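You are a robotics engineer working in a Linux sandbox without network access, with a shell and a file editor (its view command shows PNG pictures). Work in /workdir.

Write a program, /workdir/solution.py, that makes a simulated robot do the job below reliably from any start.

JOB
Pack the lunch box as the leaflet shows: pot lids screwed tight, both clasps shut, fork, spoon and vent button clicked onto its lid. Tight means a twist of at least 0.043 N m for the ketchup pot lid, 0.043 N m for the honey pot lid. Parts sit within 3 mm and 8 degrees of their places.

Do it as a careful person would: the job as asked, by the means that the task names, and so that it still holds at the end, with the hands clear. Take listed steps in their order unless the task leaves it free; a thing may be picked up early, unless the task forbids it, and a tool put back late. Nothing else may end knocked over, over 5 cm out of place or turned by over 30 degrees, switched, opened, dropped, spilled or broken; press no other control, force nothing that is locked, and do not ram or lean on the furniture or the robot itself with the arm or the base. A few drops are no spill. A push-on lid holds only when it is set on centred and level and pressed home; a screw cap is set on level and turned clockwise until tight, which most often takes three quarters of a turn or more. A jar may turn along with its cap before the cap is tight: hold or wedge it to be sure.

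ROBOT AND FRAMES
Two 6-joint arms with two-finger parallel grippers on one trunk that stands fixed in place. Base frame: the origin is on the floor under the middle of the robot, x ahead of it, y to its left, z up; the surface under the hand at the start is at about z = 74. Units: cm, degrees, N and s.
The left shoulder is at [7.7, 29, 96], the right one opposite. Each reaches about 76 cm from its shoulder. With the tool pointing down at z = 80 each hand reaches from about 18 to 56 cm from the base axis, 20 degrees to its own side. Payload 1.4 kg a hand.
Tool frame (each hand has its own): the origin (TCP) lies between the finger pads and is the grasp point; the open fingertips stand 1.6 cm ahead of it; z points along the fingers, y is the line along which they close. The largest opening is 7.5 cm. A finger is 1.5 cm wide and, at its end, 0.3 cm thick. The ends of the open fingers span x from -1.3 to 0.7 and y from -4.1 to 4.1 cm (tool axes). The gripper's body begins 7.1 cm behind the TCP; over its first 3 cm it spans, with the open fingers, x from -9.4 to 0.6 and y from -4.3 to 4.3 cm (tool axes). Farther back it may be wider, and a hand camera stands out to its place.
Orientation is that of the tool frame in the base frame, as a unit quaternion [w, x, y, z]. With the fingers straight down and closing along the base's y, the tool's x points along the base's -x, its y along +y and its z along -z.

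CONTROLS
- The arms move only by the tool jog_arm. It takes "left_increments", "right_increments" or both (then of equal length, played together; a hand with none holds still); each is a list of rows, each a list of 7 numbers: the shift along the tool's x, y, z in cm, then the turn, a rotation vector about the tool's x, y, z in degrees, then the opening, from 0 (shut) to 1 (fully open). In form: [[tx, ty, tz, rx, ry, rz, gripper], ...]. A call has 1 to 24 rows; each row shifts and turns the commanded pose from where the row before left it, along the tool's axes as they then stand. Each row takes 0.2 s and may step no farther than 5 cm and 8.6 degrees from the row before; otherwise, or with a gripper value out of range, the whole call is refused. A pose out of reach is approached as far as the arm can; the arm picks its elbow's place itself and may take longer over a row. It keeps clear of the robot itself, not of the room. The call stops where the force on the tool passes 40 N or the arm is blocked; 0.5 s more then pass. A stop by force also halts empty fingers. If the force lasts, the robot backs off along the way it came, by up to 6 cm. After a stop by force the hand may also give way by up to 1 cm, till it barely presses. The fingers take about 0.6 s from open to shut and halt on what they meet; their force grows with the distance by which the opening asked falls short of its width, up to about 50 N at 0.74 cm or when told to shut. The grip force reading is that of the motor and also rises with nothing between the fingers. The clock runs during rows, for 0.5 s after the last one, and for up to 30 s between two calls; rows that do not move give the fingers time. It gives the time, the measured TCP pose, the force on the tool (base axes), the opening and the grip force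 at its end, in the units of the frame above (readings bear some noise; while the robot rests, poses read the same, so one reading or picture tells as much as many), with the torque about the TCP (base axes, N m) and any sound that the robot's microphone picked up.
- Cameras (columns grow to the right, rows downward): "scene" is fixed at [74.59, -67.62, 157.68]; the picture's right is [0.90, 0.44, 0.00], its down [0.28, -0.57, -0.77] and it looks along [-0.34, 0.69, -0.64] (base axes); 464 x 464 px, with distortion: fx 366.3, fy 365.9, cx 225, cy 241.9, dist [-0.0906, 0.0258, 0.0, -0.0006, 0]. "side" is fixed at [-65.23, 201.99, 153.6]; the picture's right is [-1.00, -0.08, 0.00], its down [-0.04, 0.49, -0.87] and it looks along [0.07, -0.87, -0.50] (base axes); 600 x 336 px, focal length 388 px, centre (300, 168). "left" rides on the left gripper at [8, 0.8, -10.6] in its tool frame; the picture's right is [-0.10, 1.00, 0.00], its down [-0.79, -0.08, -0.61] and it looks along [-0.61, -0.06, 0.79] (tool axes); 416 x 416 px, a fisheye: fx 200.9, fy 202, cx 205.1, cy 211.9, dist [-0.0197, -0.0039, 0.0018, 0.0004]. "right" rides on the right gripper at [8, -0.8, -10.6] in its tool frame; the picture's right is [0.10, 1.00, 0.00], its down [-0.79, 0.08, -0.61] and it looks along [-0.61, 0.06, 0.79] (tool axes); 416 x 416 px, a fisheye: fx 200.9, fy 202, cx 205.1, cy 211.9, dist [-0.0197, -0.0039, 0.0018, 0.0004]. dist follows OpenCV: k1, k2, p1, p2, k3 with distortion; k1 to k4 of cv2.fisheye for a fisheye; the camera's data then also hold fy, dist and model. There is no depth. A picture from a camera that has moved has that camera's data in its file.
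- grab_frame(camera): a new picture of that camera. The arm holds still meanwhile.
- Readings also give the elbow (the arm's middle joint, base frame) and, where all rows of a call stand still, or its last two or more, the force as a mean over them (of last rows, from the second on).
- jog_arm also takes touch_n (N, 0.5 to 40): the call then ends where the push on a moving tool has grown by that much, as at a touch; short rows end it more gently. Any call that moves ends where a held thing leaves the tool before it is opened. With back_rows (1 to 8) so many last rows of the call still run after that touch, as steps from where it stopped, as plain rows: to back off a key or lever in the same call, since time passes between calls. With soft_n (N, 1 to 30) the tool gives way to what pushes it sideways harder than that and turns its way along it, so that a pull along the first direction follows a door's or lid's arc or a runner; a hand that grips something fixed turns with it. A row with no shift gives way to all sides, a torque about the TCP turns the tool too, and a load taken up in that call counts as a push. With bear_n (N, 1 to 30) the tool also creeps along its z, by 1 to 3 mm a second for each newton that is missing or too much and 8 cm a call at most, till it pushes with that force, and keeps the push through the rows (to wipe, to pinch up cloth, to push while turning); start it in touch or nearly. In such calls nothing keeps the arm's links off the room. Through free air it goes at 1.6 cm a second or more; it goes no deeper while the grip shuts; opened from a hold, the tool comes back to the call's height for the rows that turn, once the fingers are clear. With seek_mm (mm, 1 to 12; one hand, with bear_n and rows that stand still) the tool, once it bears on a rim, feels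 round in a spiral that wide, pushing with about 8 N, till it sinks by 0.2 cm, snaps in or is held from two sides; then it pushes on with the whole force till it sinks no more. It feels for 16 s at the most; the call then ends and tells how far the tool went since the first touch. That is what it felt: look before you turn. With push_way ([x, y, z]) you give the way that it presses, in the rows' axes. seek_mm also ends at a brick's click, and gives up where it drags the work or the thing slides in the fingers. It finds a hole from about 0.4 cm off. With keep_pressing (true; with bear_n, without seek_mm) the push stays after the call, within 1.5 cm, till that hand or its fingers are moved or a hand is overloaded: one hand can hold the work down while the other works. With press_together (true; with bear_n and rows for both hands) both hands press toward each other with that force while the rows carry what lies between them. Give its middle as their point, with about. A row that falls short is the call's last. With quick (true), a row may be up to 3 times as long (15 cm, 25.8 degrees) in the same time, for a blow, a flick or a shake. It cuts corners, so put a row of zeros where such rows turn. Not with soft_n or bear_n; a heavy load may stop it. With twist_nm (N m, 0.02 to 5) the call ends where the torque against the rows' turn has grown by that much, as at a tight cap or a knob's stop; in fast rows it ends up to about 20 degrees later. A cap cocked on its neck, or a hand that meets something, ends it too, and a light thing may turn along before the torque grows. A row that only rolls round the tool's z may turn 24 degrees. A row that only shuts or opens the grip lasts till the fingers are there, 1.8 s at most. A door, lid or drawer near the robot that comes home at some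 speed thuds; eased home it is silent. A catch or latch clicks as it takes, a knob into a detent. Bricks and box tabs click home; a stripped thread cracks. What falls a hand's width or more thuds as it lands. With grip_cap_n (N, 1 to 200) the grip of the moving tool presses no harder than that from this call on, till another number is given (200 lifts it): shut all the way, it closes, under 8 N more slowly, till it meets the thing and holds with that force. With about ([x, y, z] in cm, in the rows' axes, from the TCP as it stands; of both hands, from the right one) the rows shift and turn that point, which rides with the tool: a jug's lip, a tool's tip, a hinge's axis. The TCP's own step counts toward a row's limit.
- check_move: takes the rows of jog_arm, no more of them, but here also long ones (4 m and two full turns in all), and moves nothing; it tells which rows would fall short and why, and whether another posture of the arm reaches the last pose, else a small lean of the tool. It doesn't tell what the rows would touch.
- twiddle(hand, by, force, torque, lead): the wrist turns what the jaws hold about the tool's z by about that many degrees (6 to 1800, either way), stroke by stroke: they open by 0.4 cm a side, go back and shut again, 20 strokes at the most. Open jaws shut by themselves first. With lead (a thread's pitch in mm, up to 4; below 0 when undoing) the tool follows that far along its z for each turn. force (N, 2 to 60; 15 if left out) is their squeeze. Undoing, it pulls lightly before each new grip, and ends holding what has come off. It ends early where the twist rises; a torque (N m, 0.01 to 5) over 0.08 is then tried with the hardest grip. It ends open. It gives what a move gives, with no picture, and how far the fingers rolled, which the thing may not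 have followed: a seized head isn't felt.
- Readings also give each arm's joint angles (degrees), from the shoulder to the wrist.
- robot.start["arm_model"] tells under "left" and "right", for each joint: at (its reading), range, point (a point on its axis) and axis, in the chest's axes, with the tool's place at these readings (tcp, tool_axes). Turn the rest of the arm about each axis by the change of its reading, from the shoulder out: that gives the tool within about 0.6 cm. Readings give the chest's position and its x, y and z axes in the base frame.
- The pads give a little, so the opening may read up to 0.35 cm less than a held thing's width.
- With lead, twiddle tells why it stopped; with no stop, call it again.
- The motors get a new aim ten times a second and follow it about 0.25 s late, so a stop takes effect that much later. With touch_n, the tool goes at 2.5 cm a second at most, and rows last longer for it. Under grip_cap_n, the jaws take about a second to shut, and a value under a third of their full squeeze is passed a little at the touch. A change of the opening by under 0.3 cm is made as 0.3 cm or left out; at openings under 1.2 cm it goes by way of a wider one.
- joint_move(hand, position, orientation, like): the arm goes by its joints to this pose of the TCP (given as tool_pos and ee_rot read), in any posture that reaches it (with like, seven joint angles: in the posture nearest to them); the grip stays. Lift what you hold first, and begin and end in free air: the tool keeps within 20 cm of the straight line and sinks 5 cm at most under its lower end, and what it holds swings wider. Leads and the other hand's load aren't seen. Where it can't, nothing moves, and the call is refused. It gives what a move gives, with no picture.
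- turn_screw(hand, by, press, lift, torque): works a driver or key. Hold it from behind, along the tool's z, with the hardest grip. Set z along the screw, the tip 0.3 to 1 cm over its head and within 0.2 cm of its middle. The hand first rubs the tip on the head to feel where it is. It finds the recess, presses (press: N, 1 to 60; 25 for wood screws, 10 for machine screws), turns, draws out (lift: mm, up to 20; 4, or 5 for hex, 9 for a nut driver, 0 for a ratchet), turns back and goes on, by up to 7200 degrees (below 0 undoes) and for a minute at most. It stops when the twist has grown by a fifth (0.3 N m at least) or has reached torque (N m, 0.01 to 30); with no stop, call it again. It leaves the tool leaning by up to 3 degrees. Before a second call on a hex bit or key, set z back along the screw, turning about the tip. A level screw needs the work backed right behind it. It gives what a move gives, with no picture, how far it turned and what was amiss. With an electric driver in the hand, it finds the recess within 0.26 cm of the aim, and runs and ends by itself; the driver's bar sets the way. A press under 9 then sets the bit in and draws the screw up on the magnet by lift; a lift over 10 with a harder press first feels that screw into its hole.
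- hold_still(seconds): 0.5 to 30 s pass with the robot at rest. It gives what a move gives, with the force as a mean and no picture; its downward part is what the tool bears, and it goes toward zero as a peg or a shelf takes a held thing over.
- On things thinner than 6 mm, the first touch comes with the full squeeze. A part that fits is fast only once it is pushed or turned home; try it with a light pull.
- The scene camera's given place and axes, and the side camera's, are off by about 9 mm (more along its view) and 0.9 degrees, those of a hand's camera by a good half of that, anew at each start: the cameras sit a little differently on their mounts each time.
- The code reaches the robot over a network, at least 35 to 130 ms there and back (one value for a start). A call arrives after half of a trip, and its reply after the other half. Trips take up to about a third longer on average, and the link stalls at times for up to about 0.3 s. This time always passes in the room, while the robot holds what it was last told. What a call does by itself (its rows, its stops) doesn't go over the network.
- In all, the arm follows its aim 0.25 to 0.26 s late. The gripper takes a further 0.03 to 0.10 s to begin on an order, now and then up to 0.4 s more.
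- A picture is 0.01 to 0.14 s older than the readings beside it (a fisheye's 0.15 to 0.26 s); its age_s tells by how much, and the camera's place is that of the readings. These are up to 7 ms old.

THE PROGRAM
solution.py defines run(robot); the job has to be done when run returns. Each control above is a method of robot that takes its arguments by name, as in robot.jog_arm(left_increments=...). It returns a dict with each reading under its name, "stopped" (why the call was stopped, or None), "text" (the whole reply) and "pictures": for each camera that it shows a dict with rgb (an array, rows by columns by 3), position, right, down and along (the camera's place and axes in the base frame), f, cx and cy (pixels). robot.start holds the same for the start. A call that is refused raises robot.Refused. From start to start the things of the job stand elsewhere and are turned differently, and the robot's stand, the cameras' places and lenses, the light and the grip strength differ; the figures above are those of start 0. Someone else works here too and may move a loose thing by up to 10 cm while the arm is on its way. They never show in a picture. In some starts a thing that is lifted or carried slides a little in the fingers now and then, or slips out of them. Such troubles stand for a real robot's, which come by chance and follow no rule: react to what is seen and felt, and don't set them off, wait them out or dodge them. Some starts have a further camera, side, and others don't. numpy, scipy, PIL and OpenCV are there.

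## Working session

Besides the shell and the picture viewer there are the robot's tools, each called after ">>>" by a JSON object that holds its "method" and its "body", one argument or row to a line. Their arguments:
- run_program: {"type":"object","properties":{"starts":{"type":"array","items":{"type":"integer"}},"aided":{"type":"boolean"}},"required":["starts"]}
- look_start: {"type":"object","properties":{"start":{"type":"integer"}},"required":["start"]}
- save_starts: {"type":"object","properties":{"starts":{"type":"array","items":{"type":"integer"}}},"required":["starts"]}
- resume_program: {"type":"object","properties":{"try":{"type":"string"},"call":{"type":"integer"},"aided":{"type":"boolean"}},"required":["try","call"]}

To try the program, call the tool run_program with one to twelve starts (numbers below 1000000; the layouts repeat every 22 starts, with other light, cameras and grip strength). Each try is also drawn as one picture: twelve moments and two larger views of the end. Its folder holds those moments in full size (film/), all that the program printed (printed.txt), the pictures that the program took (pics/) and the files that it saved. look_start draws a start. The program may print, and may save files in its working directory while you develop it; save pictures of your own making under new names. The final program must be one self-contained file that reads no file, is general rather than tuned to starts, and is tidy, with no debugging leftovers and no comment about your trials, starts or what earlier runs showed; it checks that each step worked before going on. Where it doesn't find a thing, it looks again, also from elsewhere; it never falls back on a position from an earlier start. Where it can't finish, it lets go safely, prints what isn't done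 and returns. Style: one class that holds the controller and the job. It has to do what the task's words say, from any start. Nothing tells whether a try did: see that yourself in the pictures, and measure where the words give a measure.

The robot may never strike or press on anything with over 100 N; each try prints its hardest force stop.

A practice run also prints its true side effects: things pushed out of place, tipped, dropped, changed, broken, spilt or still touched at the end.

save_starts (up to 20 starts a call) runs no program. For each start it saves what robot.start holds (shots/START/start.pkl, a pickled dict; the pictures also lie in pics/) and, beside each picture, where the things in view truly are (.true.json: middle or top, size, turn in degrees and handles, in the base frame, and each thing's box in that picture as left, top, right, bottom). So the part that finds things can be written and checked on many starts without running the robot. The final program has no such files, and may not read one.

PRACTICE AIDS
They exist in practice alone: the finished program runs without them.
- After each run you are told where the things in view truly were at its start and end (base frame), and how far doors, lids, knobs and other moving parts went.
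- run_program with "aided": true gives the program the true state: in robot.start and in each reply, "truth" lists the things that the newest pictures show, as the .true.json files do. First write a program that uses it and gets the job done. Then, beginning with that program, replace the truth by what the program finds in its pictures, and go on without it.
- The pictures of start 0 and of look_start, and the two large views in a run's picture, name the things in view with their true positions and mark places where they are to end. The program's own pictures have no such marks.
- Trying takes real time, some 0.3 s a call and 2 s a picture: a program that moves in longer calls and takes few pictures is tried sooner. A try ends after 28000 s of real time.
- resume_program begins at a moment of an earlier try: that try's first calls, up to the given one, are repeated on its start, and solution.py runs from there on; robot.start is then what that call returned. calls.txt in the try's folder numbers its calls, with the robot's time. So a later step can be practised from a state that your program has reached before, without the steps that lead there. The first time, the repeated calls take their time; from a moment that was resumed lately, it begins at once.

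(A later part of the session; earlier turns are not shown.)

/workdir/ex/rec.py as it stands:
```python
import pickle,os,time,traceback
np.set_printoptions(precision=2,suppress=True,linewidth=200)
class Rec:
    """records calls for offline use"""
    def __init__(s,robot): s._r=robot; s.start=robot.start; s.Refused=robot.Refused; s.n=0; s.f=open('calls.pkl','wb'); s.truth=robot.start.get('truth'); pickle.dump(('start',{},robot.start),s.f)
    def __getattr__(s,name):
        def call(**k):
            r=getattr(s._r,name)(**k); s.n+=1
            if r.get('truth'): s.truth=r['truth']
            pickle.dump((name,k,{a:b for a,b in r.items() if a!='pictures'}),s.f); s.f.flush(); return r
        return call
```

View /workdir/v/a.png

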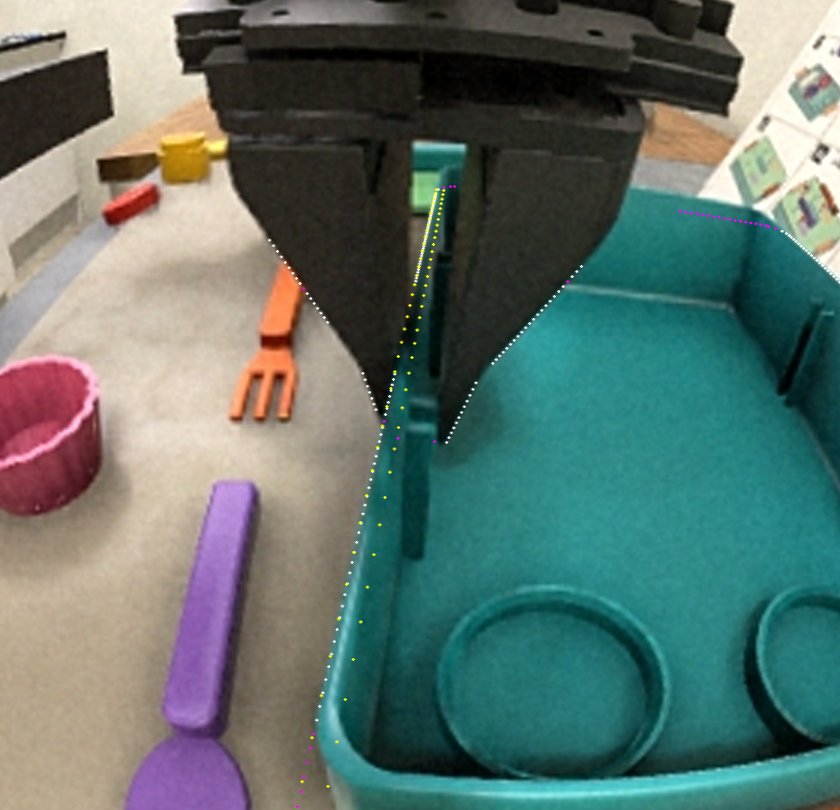

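```bash
cd /workdir && ls && cat build.py && cat src/a_geom.py
```

```text
boxfits.pkl
build.py
cal.pkl
cal0.pkl
cam.py
crop.py
dev.py
dev2.py
ex
lay.py
mounts.pkl
ortho.py
pics
runs
shots
show.py
solution.py
src
start0
t_box.py
t_cal.py
t_cal2.py
t_cal3.py
t_cal4.py
t_circ.py
t_col.py
t_ekf.py
t_f2.py
t_f3.py
t_fing.py
t_fr.py
t_g2.py
t_g3.py
t_g4.py
t_g5.py
t_g6.py
t_g7.py
t_g8.py
t_geo.py
t_k.py
t_kin.py
t_kp.py
t_leaf.py
t_leaf2.py
t_m.py
v
v7.pkl
#!/usr/bin/env python3
import sys,glob
s='\n\n'.join(open(f).read().strip('\n')+'\n' for f in sorted(glob.glob('/workdir/src/[a-d]_*.py')))
s+=''.join('\n'+open(f).read().strip('\n')+'\n' for f in sorted(glob.glob('/workdir/src/[e-y]_*.py')))
s+='\n\n'+'\n\n'.join(open(f).read() for f in (['/workdir/ex/rec.py']+sys.argv[1:] if sys.argv[1:] else ['/workdir/src/z_run.py']))
open('/workdir/solution.py','w').write(s); compile(s,'solution.py','exec'); print(len(s.splitlines()),'lines')
"""Packs the lunch box as its leaflet shows.

Units are cm, degrees and N.  Poses are 4 x 4 matrices in the base frame.
"""
from functools import lru_cache
from types import SimpleNamespace as Record

import cv2
import numpy as np
from scipy.spatial import ConvexHull
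from scipy.spatial.transform import Rotation

# ---------------------------------------------------------------- poses

X, Y, Z = np.eye(3)


def rot(vector):
    """Rotation matrix of a rotation vector in degrees."""
    return cv2.Rodrigues(np.radians(np.asarray(vector, float)))[0]


def rotvec(matrix):
    return np.degrees(Rotation.from_matrix(matrix[:3, :3]).as_rotvec())


def pose(position=(0, 0, 0), turn=(0, 0, 0)):
    out = np.eye(4)
    out[:3, :3] = rot(turn) if np.ndim(turn) == 1 else turn
    out[:3, 3] = position
    return out


def inv(T):
    return pose(-T[:3, :3].T @ T[:3, 3], T[:3, :3].T)


def carry(T, points):
    return np.asarray(points, float) @ T[:3, :3].T + T[:3, 3]


def nudged(T, step):
    """T shifted by step[:3] and turned about its own origin by step[3:], in base axes."""
    step = np.asarray(step, float)
    return pose(T[:3, 3] + step[:3], rot(step[3:]) @ T[:3, :3])


def moved(T, shift):
    return pose(T[:3, 3] + shift, T[:3, :3])


def gap(A, B):
    """The step that nudges B into A."""
    return np.r_[A[:3, 3] - B[:3, 3], rotvec(A[:3, :3] @ B[:3, :3].T)]


def between(A, B, part):
    return nudged(A, gap(B, A) * part)


def heading(T):
    return np.degrees(np.arctan2(T[1, 0], T[0, 0]))


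def lean(T):
    return np.degrees(np.arccos(np.clip(T[2, 2], -1, 1)))


def wrapped(angle, period=360):
    return (angle + period / 2) % period - period / 2


def norm(v):
    return np.linalg.norm(v, axis=-1)


def unit(v):
    return v / np.maximum(norm(v), 1e-9)[..., None]


# ---------------------------------------------------------------- the arms

SIDE = {"left": 1, "right": -1}
DOWN = np.diag([-1.0, 1.0, -1.0])
WRIST_TO_TCP = np.array([4.4, 0, 16.63])
UPPER_ARM, FOREARM, WRIST_LINK = 26.4, np.array([24.5, 0, 6.0]), 7.4
JOINT_LOW = np.array([-148, -88, 22, -88, 2, -118])
JOINT_HIGH = np.array([173, 118, 175, 88, 178, 118])


def tool_axes(yaw=0.0, pitch=0.0):
    """Fingers down, then swung away from the camera by pitch and turned by yaw."""
    return rot(yaw * Z) @ rot(-pitch * Y) @ DOWN


def chain(hand, q):
    """Place and axis of each joint, and the tool's pose."""
    s = SIDE[hand]
    links = (((6, 30 * s, 96), -s * Z, q[0]), ((2, 0, 0), Y, q[1]),
             (UPPER_ARM * Z, Y, q[2] - 90), (FOREARM, Y, q[3] - 90),
             (-WRIST_LINK * Z, s * X, q[4] - 90), ((0, 0, 0), s * Z, q[5]))
    T, places, axes = np.eye(4), [], []
    for offset, axis, angle in links:
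        T = T @ pose(offset, axis * angle)
        places.append(T[:3, 3])
        axes.append(T[:3, :3] @ axis)
    return np.array(places), np.array(axes), T @ pose(DOWN @ WRIST_TO_TCP, DOWN)


def forward(hand, q):
    return chain(hand, q)[2]


def inverse(hand, T):
    """Joint angles of a tool pose, elbow up; None beyond the arm's length."""
    s = SIDE[hand]
    wrist = carry(T, -WRIST_TO_TCP) - (6, 30 * s, 96)
    swing = np.arctan2(wrist[1], wrist[0])
    M = rot(-np.degrees(swing) * Z) @ T[:3, :3] @ DOWN
    pitch, side = np.arctan2(M[0, 2], M[2, 2]), -np.arcsin(np.clip(M[1, 2], -1, 1))
    roll = np.arctan2(M[1, 0], M[1, 1])
    out = np.hypot(wrist[0], wrist[1]) - 2 + WRIST_LINK * np.sin(pitch)
    up = wrist[2] + WRIST_LINK * np.cos(pitch)
    fore = norm(FOREARM)
    cosine = (out ** 2 + up ** 2 - UPPER_ARM ** 2 - fore ** 2) / (2 * UPPER_ARM * fore)
    if abs(cosine) > 1:
        return None
    bend = np.arccos(cosine)
    shoulder = np.arctan2(out, up) - np.arctan2(fore * np.sin(bend), UPPER_ARM + fore * cosine)
    elbow = bend + np.arctan2(FOREARM[2], FOREARM[0])
    return np.degrees([-s * swing, shoulder, elbow, pitch - shoulder - elbow + np.pi,
                       np.pi / 2 + s * side, s * roll])


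# What sets the true tool apart from the read one, as rows of six: the joints' zero errors, their
# sag per N m, their slack, a nudge of the shoulder and a nudge of the tool.
ERRORS_MEAN = np.array([[0] * 6, [0, 0.07, 0, 0.4, 0.7, 0], [-0.14, -0.03, 0, -0.02, -0.07, -0.04],
                        [0, 0, 0, 0, -0.55, 0], [0, 0, -0.08, 0.15, -0.5, 0]])
ERRORS_SPREAD = np.array([[0.8, 1.4, 1.4, 1.8, 1.8, 1.8], [0.01, 0.04, 0.08, 0.25, 0.4, 0.1], [0.04] * 6,
                          [0.15, 0.15, 0.15, 0.25, 0.3, 0.05], [0.05, 0.05, 0.08, 0.2, 0.2, 0.1]])
LINK_MASSES = np.array([0, 1.4, 1.0, 0.47, 0.4, 0.7])
JOINT_PLAY = np.array([0.25, 0.7, 0.45, 0.38, 0.42, 0.42])  # how far friction holds a joint behind its aim
STIFFNESS = np.array([1.4, 1.4, 1.4, 0.175, 0.175, 0.175])  # N m per degree
READING_NOISE = np.array([0.012, 0.012, 0.012, 0.04, 0.04, 0.04])


def jacobian(hand, q):
    """How the tool is nudged by one degree of each joint."""
    places, axes, T = chain(hand, q)
    return np.c_[np.cross(np.radians(axes), T[:3, 3] - places), axes].T


def gravity_torques(hand, q):
    places, axes, T = chain(hand, q)
    middles = np.r_[(places[:4] + places[1:5]) / 2, [places[4], carry(T, (-4.4, 0, -10))]]
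    beyond = np.triu(np.ones((6, 6))) * LINK_MASSES
    moments = beyond @ middles - beyond.sum(1)[:, None] * places
    return 0.0981 * np.sum(np.cross(moments, -Z) * axes, 1)


def shoulder_nudge(hand, step):
    shoulder = pose((6, 30 * SIDE[hand], 96))
    return nudged(shoulder, step) @ inv(shoulder)


def true_tool(hand, q, way, errors):
    """Where the tool really is at joint readings q, which were last driven the given way."""
    zero, sag, slack, shoulder, tool = errors
    links = q + zero + sag * gravity_torques(hand, q + zero) + slack * way
    return shoulder_nudge(hand, shoulder) @ forward(hand, links) @ pose(tool[:3], tool[3:])


def true_joints(hand, T, errors):
    """The joint readings that really bring the tool to T, leaving the slack aside."""
    zero, sag, _, shoulder, tool = errors
    links = inverse(hand, inv(shoulder_nudge(hand, shoulder)) @ T @ inv(pose(tool[:3], tool[3:])))
    return None if links is None else links - zero - sag * gravity_torques(hand, links)


def shifted_origin(lever):
    """Turns a nudge of a frame into the same motion of a frame that lies `lever` farther on."""
    out = np.eye(6)
    out[:3, 3:] = np.radians(np.cross(np.eye(3), lever).T)
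    return out


def error_slopes(hand, q, way):
    """How the tool is nudged by each of the arm's errors."""
    J, T = jacobian(hand, q), forward(hand, q)
    return np.c_[J, J * gravity_torques(hand, q), J * way,
                 shifted_origin(T[:3, 3] - (6, 30 * SIDE[hand], 96)), np.kron(np.eye(2), T[:3, :3])]
```

```bash
cd /workdir && cat src/b_vision.py src/c_parts.py
```

```text
# ---------------------------------------------------------------- solids


def solid(points, colour=None, alike=None):
    """A convex solid: its planes, and its edges with the faces at their sides.

    Solids that are `alike` in colour do not show against each other.
    """
    points = np.asarray(points, float)
    hull = ConvexHull(points)
    faces = np.repeat(np.arange(len(hull.simplices)), 3)
    others = hull.neighbors.ravel()
    ends = np.stack([np.roll(hull.simplices, k, 1).ravel() for k in (1, 2)], 1)
    bent = np.sum(hull.equations[faces, :3] * hull.equations[others, :3], 1) < 1 - 1e-7
    keep = bent & (faces < others)
    middle = (points.min(0) + points.max(0)) / 2
    return Record(points=points[hull.vertices], ends=points[ends[keep]], colour=colour, alike=alike or colour,
                  sides=hull.equations[np.stack([faces[keep], others[keep]], 1)],
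                  planes=np.unique(hull.equations.round(4), axis=0),
                  middle=middle, radius=norm(points - middle).max())


def slab(size, at=(0, 0, 0), corner=0.0, edge=0.0):
    """Points of a block about `at`, with rounded upright corners and rounded rims."""
    half, out = np.array(size) / 2, []
    corner = max(corner, edge)
    for a in np.radians([0, 45, 90] if edge else [0]):
        inset, z = edge * (1 - np.cos(a)), half[2] - edge * (1 - np.sin(a))
        for b in np.radians(np.linspace(0, 90, 5 if corner > 0.3 else 3) if corner else [0]):
            p = half[:2] - corner + (corner - inset) * np.array([np.cos(b), np.sin(b)])
            out += [(i * p[0], j * p[1], k * z) for i in (-1, 1) for j in (-1, 1) for k in (-1, 1)]
    return np.array(out) + at


def lathe(profile, at=(0, 0, 0), stretch=1.0, count=32):
    """Points of a round body from (radius, height) pairs; stretch makes it oval along x."""
    a = np.arange(count) * 2 * np.pi / count
    grow = 2 / (1 + np.cos(np.pi / count))
    return np.concatenate([np.c_[r * grow * stretch * np.cos(a), r * grow * np.sin(a), z + 0 * a]
                           for r, z in profile]) + at


def entry(body, T, origin, directions):
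    """How far along each ray the solid at pose T begins; infinite where it is missed."""
    start = T[:3, :3].T @ (origin - T[:3, 3])
    rays = directions @ T[:3, :3]
    out = np.full(len(rays), np.inf)
    to_middle = body.middle - start
    along = rays @ to_middle
    near = (to_middle @ to_middle - along ** 2 < body.radius ** 2) & (along > -body.radius)
    if near.any():
        slope = rays[near] @ body.planes[:, :3].T
        t = -(body.planes[:, :3] @ start + body.planes[:, 3]) / np.where(slope == 0, 1e-12, slope)
        first = np.where(slope < 0, t, -np.inf).max(1)
        last = np.where(slope >= 0, t, np.inf).min(1)
        out[near] = np.where((first < last) & (last > 0), first, np.inf)
    return out


# ---------------------------------------------------------------- pictures

# Hue, its leeway, and the saturations between which a pixel begins to count.
COLOURS = {"teal": (183, 17, 0.16, 0.36), "green": (122, 32, 0.12, 0.28),
           "blue": (217, 14, 0.18, 0.36), "purple": (268, 24, 0.16, 0.32),
           "pink": (341, 15, 0.2, 0.38), "red": (4, 12, 0.28, 0.5),
           "orange": (21, 9, 0.38, 0.55), "amber": (41, 14, 0.42, 0.62),
           "yellow": (47, 17, 0.26, 0.44), "cream": (50, 13, 0.18, 0.32)}


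def make_view(picture, T, gains=(1, 1, 1)):
    """A fisheye picture, taken from camera pose T, with what the fitting needs of it."""
    rgb = picture["rgb"].astype(np.float32) * np.float32(gains)
    soft = cv2.GaussianBlur(rgb, (0, 0), 0.7)
    rows, columns = np.indices(rgb.shape[:2])
    centre = np.array([picture["cx"], picture["cy"]], float)
    return Record(T=T, f=np.array([picture["f"], picture["fy"]], float), centre=centre,
                  dist=np.array(picture["dist"], float), rgb=rgb, soft=soft, tints={},
                  hsv=cv2.cvtColor(soft / 255, cv2.COLOR_RGB2HSV),
                  mix=cv2.cvtColor(rgb, cv2.COLOR_RGB2YCrCb) * np.float32([0.3, 1, 1]),
                  valid=np.hypot(columns - centre[0], rows - centre[1]) < 1.07 * picture["f"],
                  blockers=[])


def reframed(view, G):
    """The same picture with everything moved by G."""
    return Record(**{**vars(view), "T": G @ view.T, "blockers": [(b, G @ T) for b, T in view.blockers]})


def stretch(view, angle):
    k, a2 = view.dist, angle ** 2
    return 1 + a2 * (k[0] + a2 * (k[1] + a2 * (k[2] + a2 * k[3])))


def project(view, points):
    local = (points - view.T[:3, 3]) @ view.T[:3, :3]
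    off = np.maximum(norm(local[..., :2]), 1e-9)
    angle = np.arctan2(off, local[..., 2])
    return local[..., :2] * (angle * stretch(view, angle) / off)[..., None] * view.f + view.centre


def sight(view, pixels):
    """Unit directions, in base axes, that the pixels look along."""
    flat = (np.asarray(pixels, float) - view.centre) / view.f
    angle = bent = np.maximum(norm(flat), 1e-9)
    for _ in range(4):
        angle = bent / stretch(view, angle)
    local = np.concatenate([flat * (np.sin(angle) / bent)[..., None], np.cos(angle)[..., None]], -1)
    return local @ view.T[:3, :3].T


def at_height(view, pixels, z):
    way = sight(view, pixels)
    return view.T[:3, 3] + way * ((z - view.T[2, 3]) / np.minimum(way[..., 2], -1e-3))[..., None]


def sample(image, pixels):
    grid = np.ascontiguousarray(pixels, np.float32).reshape(len(pixels), -1, 2)
    out = cv2.remap(image, grid, None, cv2.INTER_LINEAR, borderMode=cv2.BORDER_REPLICATE)
    return out.reshape(pixels.shape[:-1] + image.shape[2:])


def in_picture(view, pixels):
    size = np.array(view.valid.shape[::-1])
    index = np.clip(np.rint(pixels), 0, size - 1).astype(int)
    return view.valid[index[..., 1], index[..., 0]] & ((pixels > 2) & (pixels < size - 3)).all(-1)


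def ramp(x, low, high):
    return np.clip((x - low) / (high - low), 0, 1)


def tint(view, colour):
    """How well each pixel has this colour, from 0 to 1."""
    if colour not in view.tints:
        hue, saturation, value = cv2.split(view.hsv)
        if colour == "dark":
            match = (1 - ramp(value, 0.2, 0.5)) * (1 - ramp(saturation * value, 0.08, 0.2))
        elif colour == "white":
            around = cv2.medianBlur(np.uint8(np.clip(value, 0, 1) * 255), 61) / np.float32(255)
            match = ramp(value / (around + 0.02), 1.0, 1.35) * (1 - ramp(saturation, 0.2, 0.33))
        else:
            middle, leeway, low, high = COLOURS[colour]
            match = (1 - ramp(np.abs(wrapped(hue - middle)), 0.8 * leeway, 1.5 * leeway)) \
                * ramp(saturation, low, high) * ramp(saturation * value, 0.03, 0.07)
        view.tints[colour] = match.astype(np.float32)
    return view.tints[colour]


# ---------------------------------------------------------------- fitting outlines


def outline(view, bodies, T, spacing=2.5, margin=2.0):
    """Points on the bodies' outline that nothing hides, with their pixels and outward normals.

    A body without a colour gives no outline and only hides the others.
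    """
    eye = view.T[:3, 3]
    local_eye = T[:3, :3].T @ (eye - T[:3, 3])
    points, outward, owner = [], [], []
    for index, body in enumerate(bodies):
        facing = body.sides[..., :3] @ local_eye + body.sides[..., 3] > 0
        shown = facing[:, 0] != facing[:, 1]
        if not body.colour or not shown.any():
            continue
        ends = body.ends[shown]
        a, b = unit(ends[:, 0] - local_eye), unit(ends[:, 1] - local_eye)
        normal = unit(np.cross(a, b))
        normal *= np.sign(np.sum(normal * body.sides[shown, :, :3].sum(1), 1))[:, None]
        length = np.r_[0, np.cumsum(norm(a - b))] * view.f[0]
        steps = np.arange(spacing / 2, length[-1], spacing)
        edge = np.searchsorted(length, steps) - 1
        part = (steps - length[edge]) / (length[edge + 1] - length[edge])
        points.append(ends[edge, 0] + part[:, None] * (ends[edge, 1] - ends[edge, 0]))
        outward.append(normal[edge])
        owner.append(np.full(len(edge), index))
    if not points:
        return None
    points, owner = carry(T, np.concatenate(points)), np.concatenate(owner)
    outward = np.concatenate(outward) @ T[:3, :3].T
    pixels, distance = project(view, points), norm(points - eye)
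    along = project(view, points + 0.01 * np.cross(outward, unit(points - eye))) - pixels
    normals = unit(along[:, ::-1] * (1, -1))
    normals *= np.sign(np.sum(normals * (project(view, points + 0.01 * outward) - pixels), 1))[:, None]
    keep = in_picture(view, pixels + 3 * normals) & in_picture(view, pixels - 3 * normals)
    if keep.sum() < 3:
        return None
    points, pixels, normals, distance, owner = (v[keep] for v in (points, pixels, normals, distance, owner))
    outer, inner = sight(view, pixels + margin * normals), sight(view, pixels - margin * normals)
    colours = np.array([body.colour or "" for body in bodies])[owner]
    alike = np.array([body.alike or "" for body in bodies])[owner]
    keep = np.ones(len(points), bool)
    for index, body in enumerate(bodies if len(bodies) > 1 else ()):
        reach = entry(body, T, eye, outer)
        hides = (reach < distance - 0.6) | ((alike == body.alike) & (reach < np.inf))
        keep &= ~(hides & (owner != index))
    for body, place in view.blockers:
        reach = entry(body, place, eye, np.r_[outer, inner]).reshape(2, -1)
        keep &= (reach.min(0) > distance - 0.1) & ((alike != body.alike) | (reach[0] == np.inf))
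    if keep.sum() < 3:
        return None
    return Record(points=points[keep], pixels=pixels[keep], normals=normals[keep], colours=colours[keep])


def find_edges(view, line, reach):
    """Where, along each normal, the picture shows the outline, and how clearly."""
    fine = reach <= 3
    step = 0.5 if fine else 1.0
    offsets = np.arange(-reach - 3, reach + 3.01, step)
    grid = line.pixels[:, None] + offsets[:, None] * line.normals[:, None]
    match = np.zeros(grid.shape[:2], np.float32)
    for colour in set(line.colours):
        match[line.colours == colour] = sample(tint(view, colour), grid[line.colours == colour])
    pad = int(3 / step)
    total = np.cumsum(np.pad(match, ((0, 0), (1, 0))), 1)
    index = np.arange(pad, len(offsets) - pad)
    drop = (total[:, index] - total[:, index - pad] - total[:, index + pad + 1] + total[:, index + 1]) / pad
    mix = sample(view.mix, grid)
    change = mix[:, index - 1] + mix[:, index - 2] - mix[:, index + 1] - mix[:, index + 2]
    score = norm(change)
    for colour, sign in (("dark", -2), ("white", 2)):
        score[line.colours == colour] = sign * change[line.colours == colour, :, 0]
    score = np.maximum(score if fine else drop, 0) * in_picture(view, grid[:, index])
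    best = np.argmax(score * (1 - 0.4 * (offsets[index] / reach) ** 2), 1).clip(1, len(index) - 2)
    rows = np.arange(len(best))
    for _ in range(2):
        best = (best + np.argmax([score[rows, best + k] for k in (-1, 0, 1)], 0) - 1).clip(1, len(index) - 2)
    before, peak, after = (score[rows, best + k] for k in (-1, 0, 1))
    shift = np.clip(0.5 * (before - after) / np.minimum(before - 2 * peak + after, -1e-6), -1, 1)
    weight = ramp(peak, 4, 16) * ramp(drop[rows, best], -0.05, 0.3) if fine else ramp(peak, 0.1, 0.6)
    return offsets[index][best] + shift * step, weight * (peak >= np.maximum(before, after))


def slopes(view, line, T):
    """How far the outline moves outward, in pixels, with each way of nudging pose T."""
    by_shift = np.stack([np.sum((project(view, line.points + 0.01 * axis) - line.pixels) * line.normals, 1)
                         for axis in (X, Y, Z)], 1) / 0.01
    return np.c_[by_shift, np.radians(np.cross(line.points - T[:3, 3], by_shift))]


def fit(sights, T, spread, reaches=(10, 6, 3, 2, 2), prior=None):
    """Moves bodies from pose T until their outline lies on the pictures' edges.

    sights are pairs of a view and the bodies; spread is how far the pose may be from the prior
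    (six numbers, or a covariance).  The result tells the pose and how much of the outline was met.
    """
    prior = T if prior is None else prior
    belief = np.linalg.inv(spread) if np.ndim(spread) == 2 else np.diag(1 / np.square(spread))
    out = Record(T=T, cov=np.linalg.inv(belief), weight=np.zeros((6, 6)), support=0.0, count=0, miss=np.inf)
    for reach in reaches:
        lines = [(view, outline(view, bodies, out.T, 2.5 if reach <= 3 else 4.0)) for view, bodies in sights]
        terms = [(slopes(view, line, out.T), *find_edges(view, line, reach)) for view, line in lines if line]
        if not terms:
            return out
        slope, error, weight = map(np.concatenate, zip(*terms))
        step, off = np.zeros(6), gap(out.T, prior)
        noise = 0.7 if reach <= 3 else 0.4 * reach
        for width in (1.0 * reach, 0.5 * reach, 0.3 * reach, 0.25 * reach):
            trust = weight / (1 + ((error - slope @ step) / max(width, 0.8)) ** 2) ** 2 / noise ** 2
            normal = slope.T @ (slope * trust[:, None])
            step = np.linalg.solve(normal + belief, slope.T @ (trust * error) - belief @ off)
        left = np.abs(error - slope @ step)
        met = weight * (left < 1.2)
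        out = Record(T=nudged(out.T, step), cov=np.linalg.inv(normal + belief), weight=normal, support=met.mean(),
                     count=met.sum(), miss=np.sqrt(met @ left ** 2 / max(met.sum(), 1e-6)))
    return out
# ---------------------------------------------------------------- the gripper

CAMERA_AT = np.array([8.0, 0.8, -10.6])
MOUNT_SPREAD = np.array([0.4, 0.4, 0.5, 0.3, 0.3, 0.3])
POSE_NOISE = np.array([0.04, 0.04, 0.04, 0.12, 0.12, 0.12])
WIDEST, TIP = 7.5, 1.6
FINGER_TIP = [(0.65, 0, TIP), (0.65, 0.27, TIP), (-0.38, 0, TIP), (-0.38, 0.15, TIP)]
FINGER_KINK = [(0.65, 0, -1.04), (0.65, 0.72, -1.04), (-1.2, 0, 0.93), (-1.2, 0.15, 0.93)]
FINGER_ROOT = [(0.65, 0.28, -5), (0.65, 2.34, -5), (-6.35, 0.28, -5), (-6.35, 0.5, -5)]
FINGER_BASE = [(x, y, z) for x in (0.9, -8) for y in (0.2, 3.1) for z in (-4.7, -7)]
PALM = solid(slab((10.4, 9.4, 10), (-4.2, 0, -11.3)), alike="dark")


def nominal_mount(hand):
    """The hand camera's pose in the tool frame, as built."""
    s = SIDE[hand]
    return pose(CAMERA_AT * (1, s, 1), rot((90 + 5.6 * s) * Z) @ rot(-37.75 * X))


@lru_cache(maxsize=200)
def gripper(width):
    parts = ((FINGER_TIP + FINGER_KINK, "dark"), (FINGER_KINK + FINGER_ROOT, "dark"), (FINGER_BASE, None))
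    return [solid((np.array(points) + (0, width / 2 + 0.01, 0)) * (1, s, 1), colour, "dark")
            for s in (1, -1) for points, colour in parts] + [PALM]


@lru_cache(maxsize=200)
def gripper_points(width):
    """Points along the edges of the fingers, the hand's body and its camera."""
    edges = [np.linspace(a, b, 6) for i in range(4) for a, b in
             ((FINGER_TIP[i], FINGER_KINK[i]), (FINGER_KINK[i], FINGER_ROOT[i]))]
    finger = np.concatenate(edges + [np.array(FINGER_BASE) * (0.9, 0.8, 1)]) + (0, width / 2, 0)
    body = [(x, y, -7.1) for x in np.linspace(-9.4, 0.6, 5) for y in np.linspace(-4.5, 4.5, 5)]
    camera = [(x, y, z) for x, z in ((6, -10), (8, -9.3), (10.5, -11.5)) for y in (-2.5, 0, 2.5)]
    return np.concatenate([finger, finger * (1, -1, 1), body, camera])


# ---------------------------------------------------------------- the lunch box and its parts
# Each part's origin lies under its middle and its x runs lengthwise; the box's x points to the rings.

TABLE, MAT = 74.0, 74.8
BOX_SIZE, FLOOR = (23.5, 14.97, 5.6), 0.3
HINGE, CLASP_OPEN, CLASP_SHUT = np.array([12.15, 0, 3.94]), -6.0, 90.0
LID_TOP = 1.1


def block(colour, size, corner=0.0, edge=0.0, at=(0, 0, 0), alike=None):
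    return solid(slab(size, np.add(at, size[2] / 2 * Z), corner, edge), colour, alike)


def disc(colour, radius, height, edge, at=(0, 0, 0), alike=None, stretch=1.0):
    rim = [(radius - edge * (1 - np.cos(a)), edge * (1 - np.sin(a))) for a in np.radians([0, 45, 90])]
    return solid(lathe(rim + [(r, height - z) for r, z in rim], at, stretch), colour, alike)


def pot(colour, alike=None):
    return [disc(colour, 2.02, 2.75, 0.1, alike=alike), disc(colour, 1.85, 0.9, 0.1, 2.47 * Z, alike)]


def cup(colour):
    return [solid(lathe([(2.19, 0), (2.82, 2.56), (2.8, 2.6)]), colour)]


def fork_head(start, end, half, thickness, at):
    neck = [(x, s * y, z) for x, y in ((start, 0.48), (3.2, half), (3.4, half))
            for s in (1, -1) for z in (0, thickness)]
    return [solid(np.add(neck, at), "orange")] + [
        block("orange", (end - 3.2, 0.42, thickness), at=np.add(at, (end / 2 + 1.6, k * (half - 0.21), 0)))
        for k in (-1, 0, 1)]


def clasp_frame(end, angle):
    """The frame of the clasp at one end of the box (1 or -1), raised by this angle."""
    return pose(turn=(90 - 90 * end) * Z) @ pose(HINGE, -angle * Y)


@lru_cache(maxsize=200)
def clasp(end, angle):
    return [solid(carry(clasp_frame(end, angle), slab(size, at)), "orange")
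            for size, at in (((2.97, 5.92, 0.32), (1.4, 0, 0)), ((0.32, 5.92, 1.16), (2.73, 0, 0.42)))]


def kind(size, period, bodies, width, tips, squeeze):
    """A kind of part.  It looks the same after a turn by `period` (0 if round), and is held over
    `width`, with the fingertips `tips` above its foot and a force of `squeeze`."""
    return Record(size=np.array(size), period=period, bodies=bodies, colour=bodies[0].colour,
                  width=width, tips=tips, squeeze=squeeze)


BOX_SHELL = solid(np.r_[slab((23.5, 14.97, 1), 5.1 * Z, 0.87, 0.08), slab((23.19, 14.66, 2), Z, 0.87, 0.33)], "teal")
BOX_LUGS = [block(None, (0.9, 8.2, 1.0), at=(12.1 * end, 0, 3.45)) for end in (1, -1)]
BOX_WALLS = [block(None, size, at=np.multiply(at, side)) for side in (1, -1)
             for size, at in (((23.3, 0.3, 5.6), (0, 7.33, 0)), ((0.3, 14.8, 5.6), (11.6, 0, 0)))]
LID_BODIES = [
    block("green", (23.7, 15.2, 0.06), 1.0, at=(LID_TOP - 0.06) * Z),
    block("teal", (7.95, 1.31, 2.1), 0.3, 0.3, 0.75 * Z),
    disc("teal", 0.385, 0.72, 0.03, (-8.03, 0, LID_TOP)),
    disc("purple", 1.365, 0.02, 0.005, (3.62, -4.425, LID_TOP), stretch=1.525),
    *fork_head(1.4, 5.85, 1.1, 0.02, (0, 4.425, LID_TOP)),
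    *[block("teal", (0.76, 0.3, 0.58), 0.06, 0.06, (x, y + side, LID_TOP))
      for x in (-4.71, 0.71) for y in (-4.425, 4.425) for side in (-0.873, 0.873)]]
TOMATO = solid(lathe([(1.47 * np.sin(a), 1.39 * (1 - np.cos(a))) for a in np.radians(np.arange(7.5, 180, 15))]), "red")

KINDS = {
    "box": kind(BOX_SIZE, 360, [BOX_SHELL], 0.3, 3.0, 40),
    "divider": kind((14.2, 0.4, 4.5), 180, [block("green", (14.2, 0.4, 4.5))], 0.4, 2.6, 30),
    "ice pack": kind((12.5, 4.2, 1.4), 180, [block("blue", (12.5, 4.15, 1.42), 0.5, 0.45)], 4.2, 0.3, 20),
    "bread": kind((9.7, 3.5, 1.6), 180, [block("yellow", (9.6, 3.48, 1.65), 0.7, 0.3)], 3.5, 0.3, 3.5),
    "purple cup": kind((5.6, 5.6, 2.6), 0, cup("purple"), 0.25, 1.1, 10),
    "pink cup": kind((5.6, 5.6, 2.6), 0, cup("pink"), 0.25, 1.1, 10),
    "cheese": kind((3.4, 3.4, 2.0), 0, [disc("cream", 1.68, 2.0, 0.42, alike="yellow")], 3.4, 0.8, 3.5),
    "tomato": kind((3.0, 3.0, 2.8), 0, [TOMATO], 3.0, 0.8, 3.5),
    "honey pot": kind((4.1, 4.1, 3.4), 0, pot("amber", "yellow"), 4.05, 1.6, 15),
    "ketchup pot": kind((4.1, 4.1, 3.4), 0, pot("red"), 4.05, 1.6, 15),
    "honey pot lid": kind((4.3, 4.3, 1.2), 0, [disc("yellow", 2.14, 1.2, 0.08)], 4.3, 0.35, 15),
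    "ketchup pot lid": kind((4.3, 4.3, 1.2), 0, [disc("red", 2.14, 1.2, 0.08)], 4.3, 0.35, 15),
    "box lid": kind((23.7, 15.2, 2.85), 360, LID_BODIES, 1.3, 1.45, 45),
    "vent button": kind((2.2, 2.2, 1.3), 0, [disc("white", 1.08, 1.3, 0.15)], 2.15, 0.3, 30),
    "spoon": kind((11.4, 2.6, 1.1), 360, [block("purple", (7.35, 1.2, 1.12), 0.25, 0.25, -2.02 * X),
                                          disc("purple", 1.31, 0.28, 0.03, (3.64, 0, 0.03), stretch=1.56)], 1.2, 0.25, 35),
    "fork": kind((11.4, 2.1, 1.1), 360, [block("orange", (7.35, 1.22, 1.12), 0.25, 0.25, -2.02 * X),
                                         *fork_head(1.45, 5.65, 1.04, 0.25, 0.03 * Z)], 1.2, 0.25, 35)}
```

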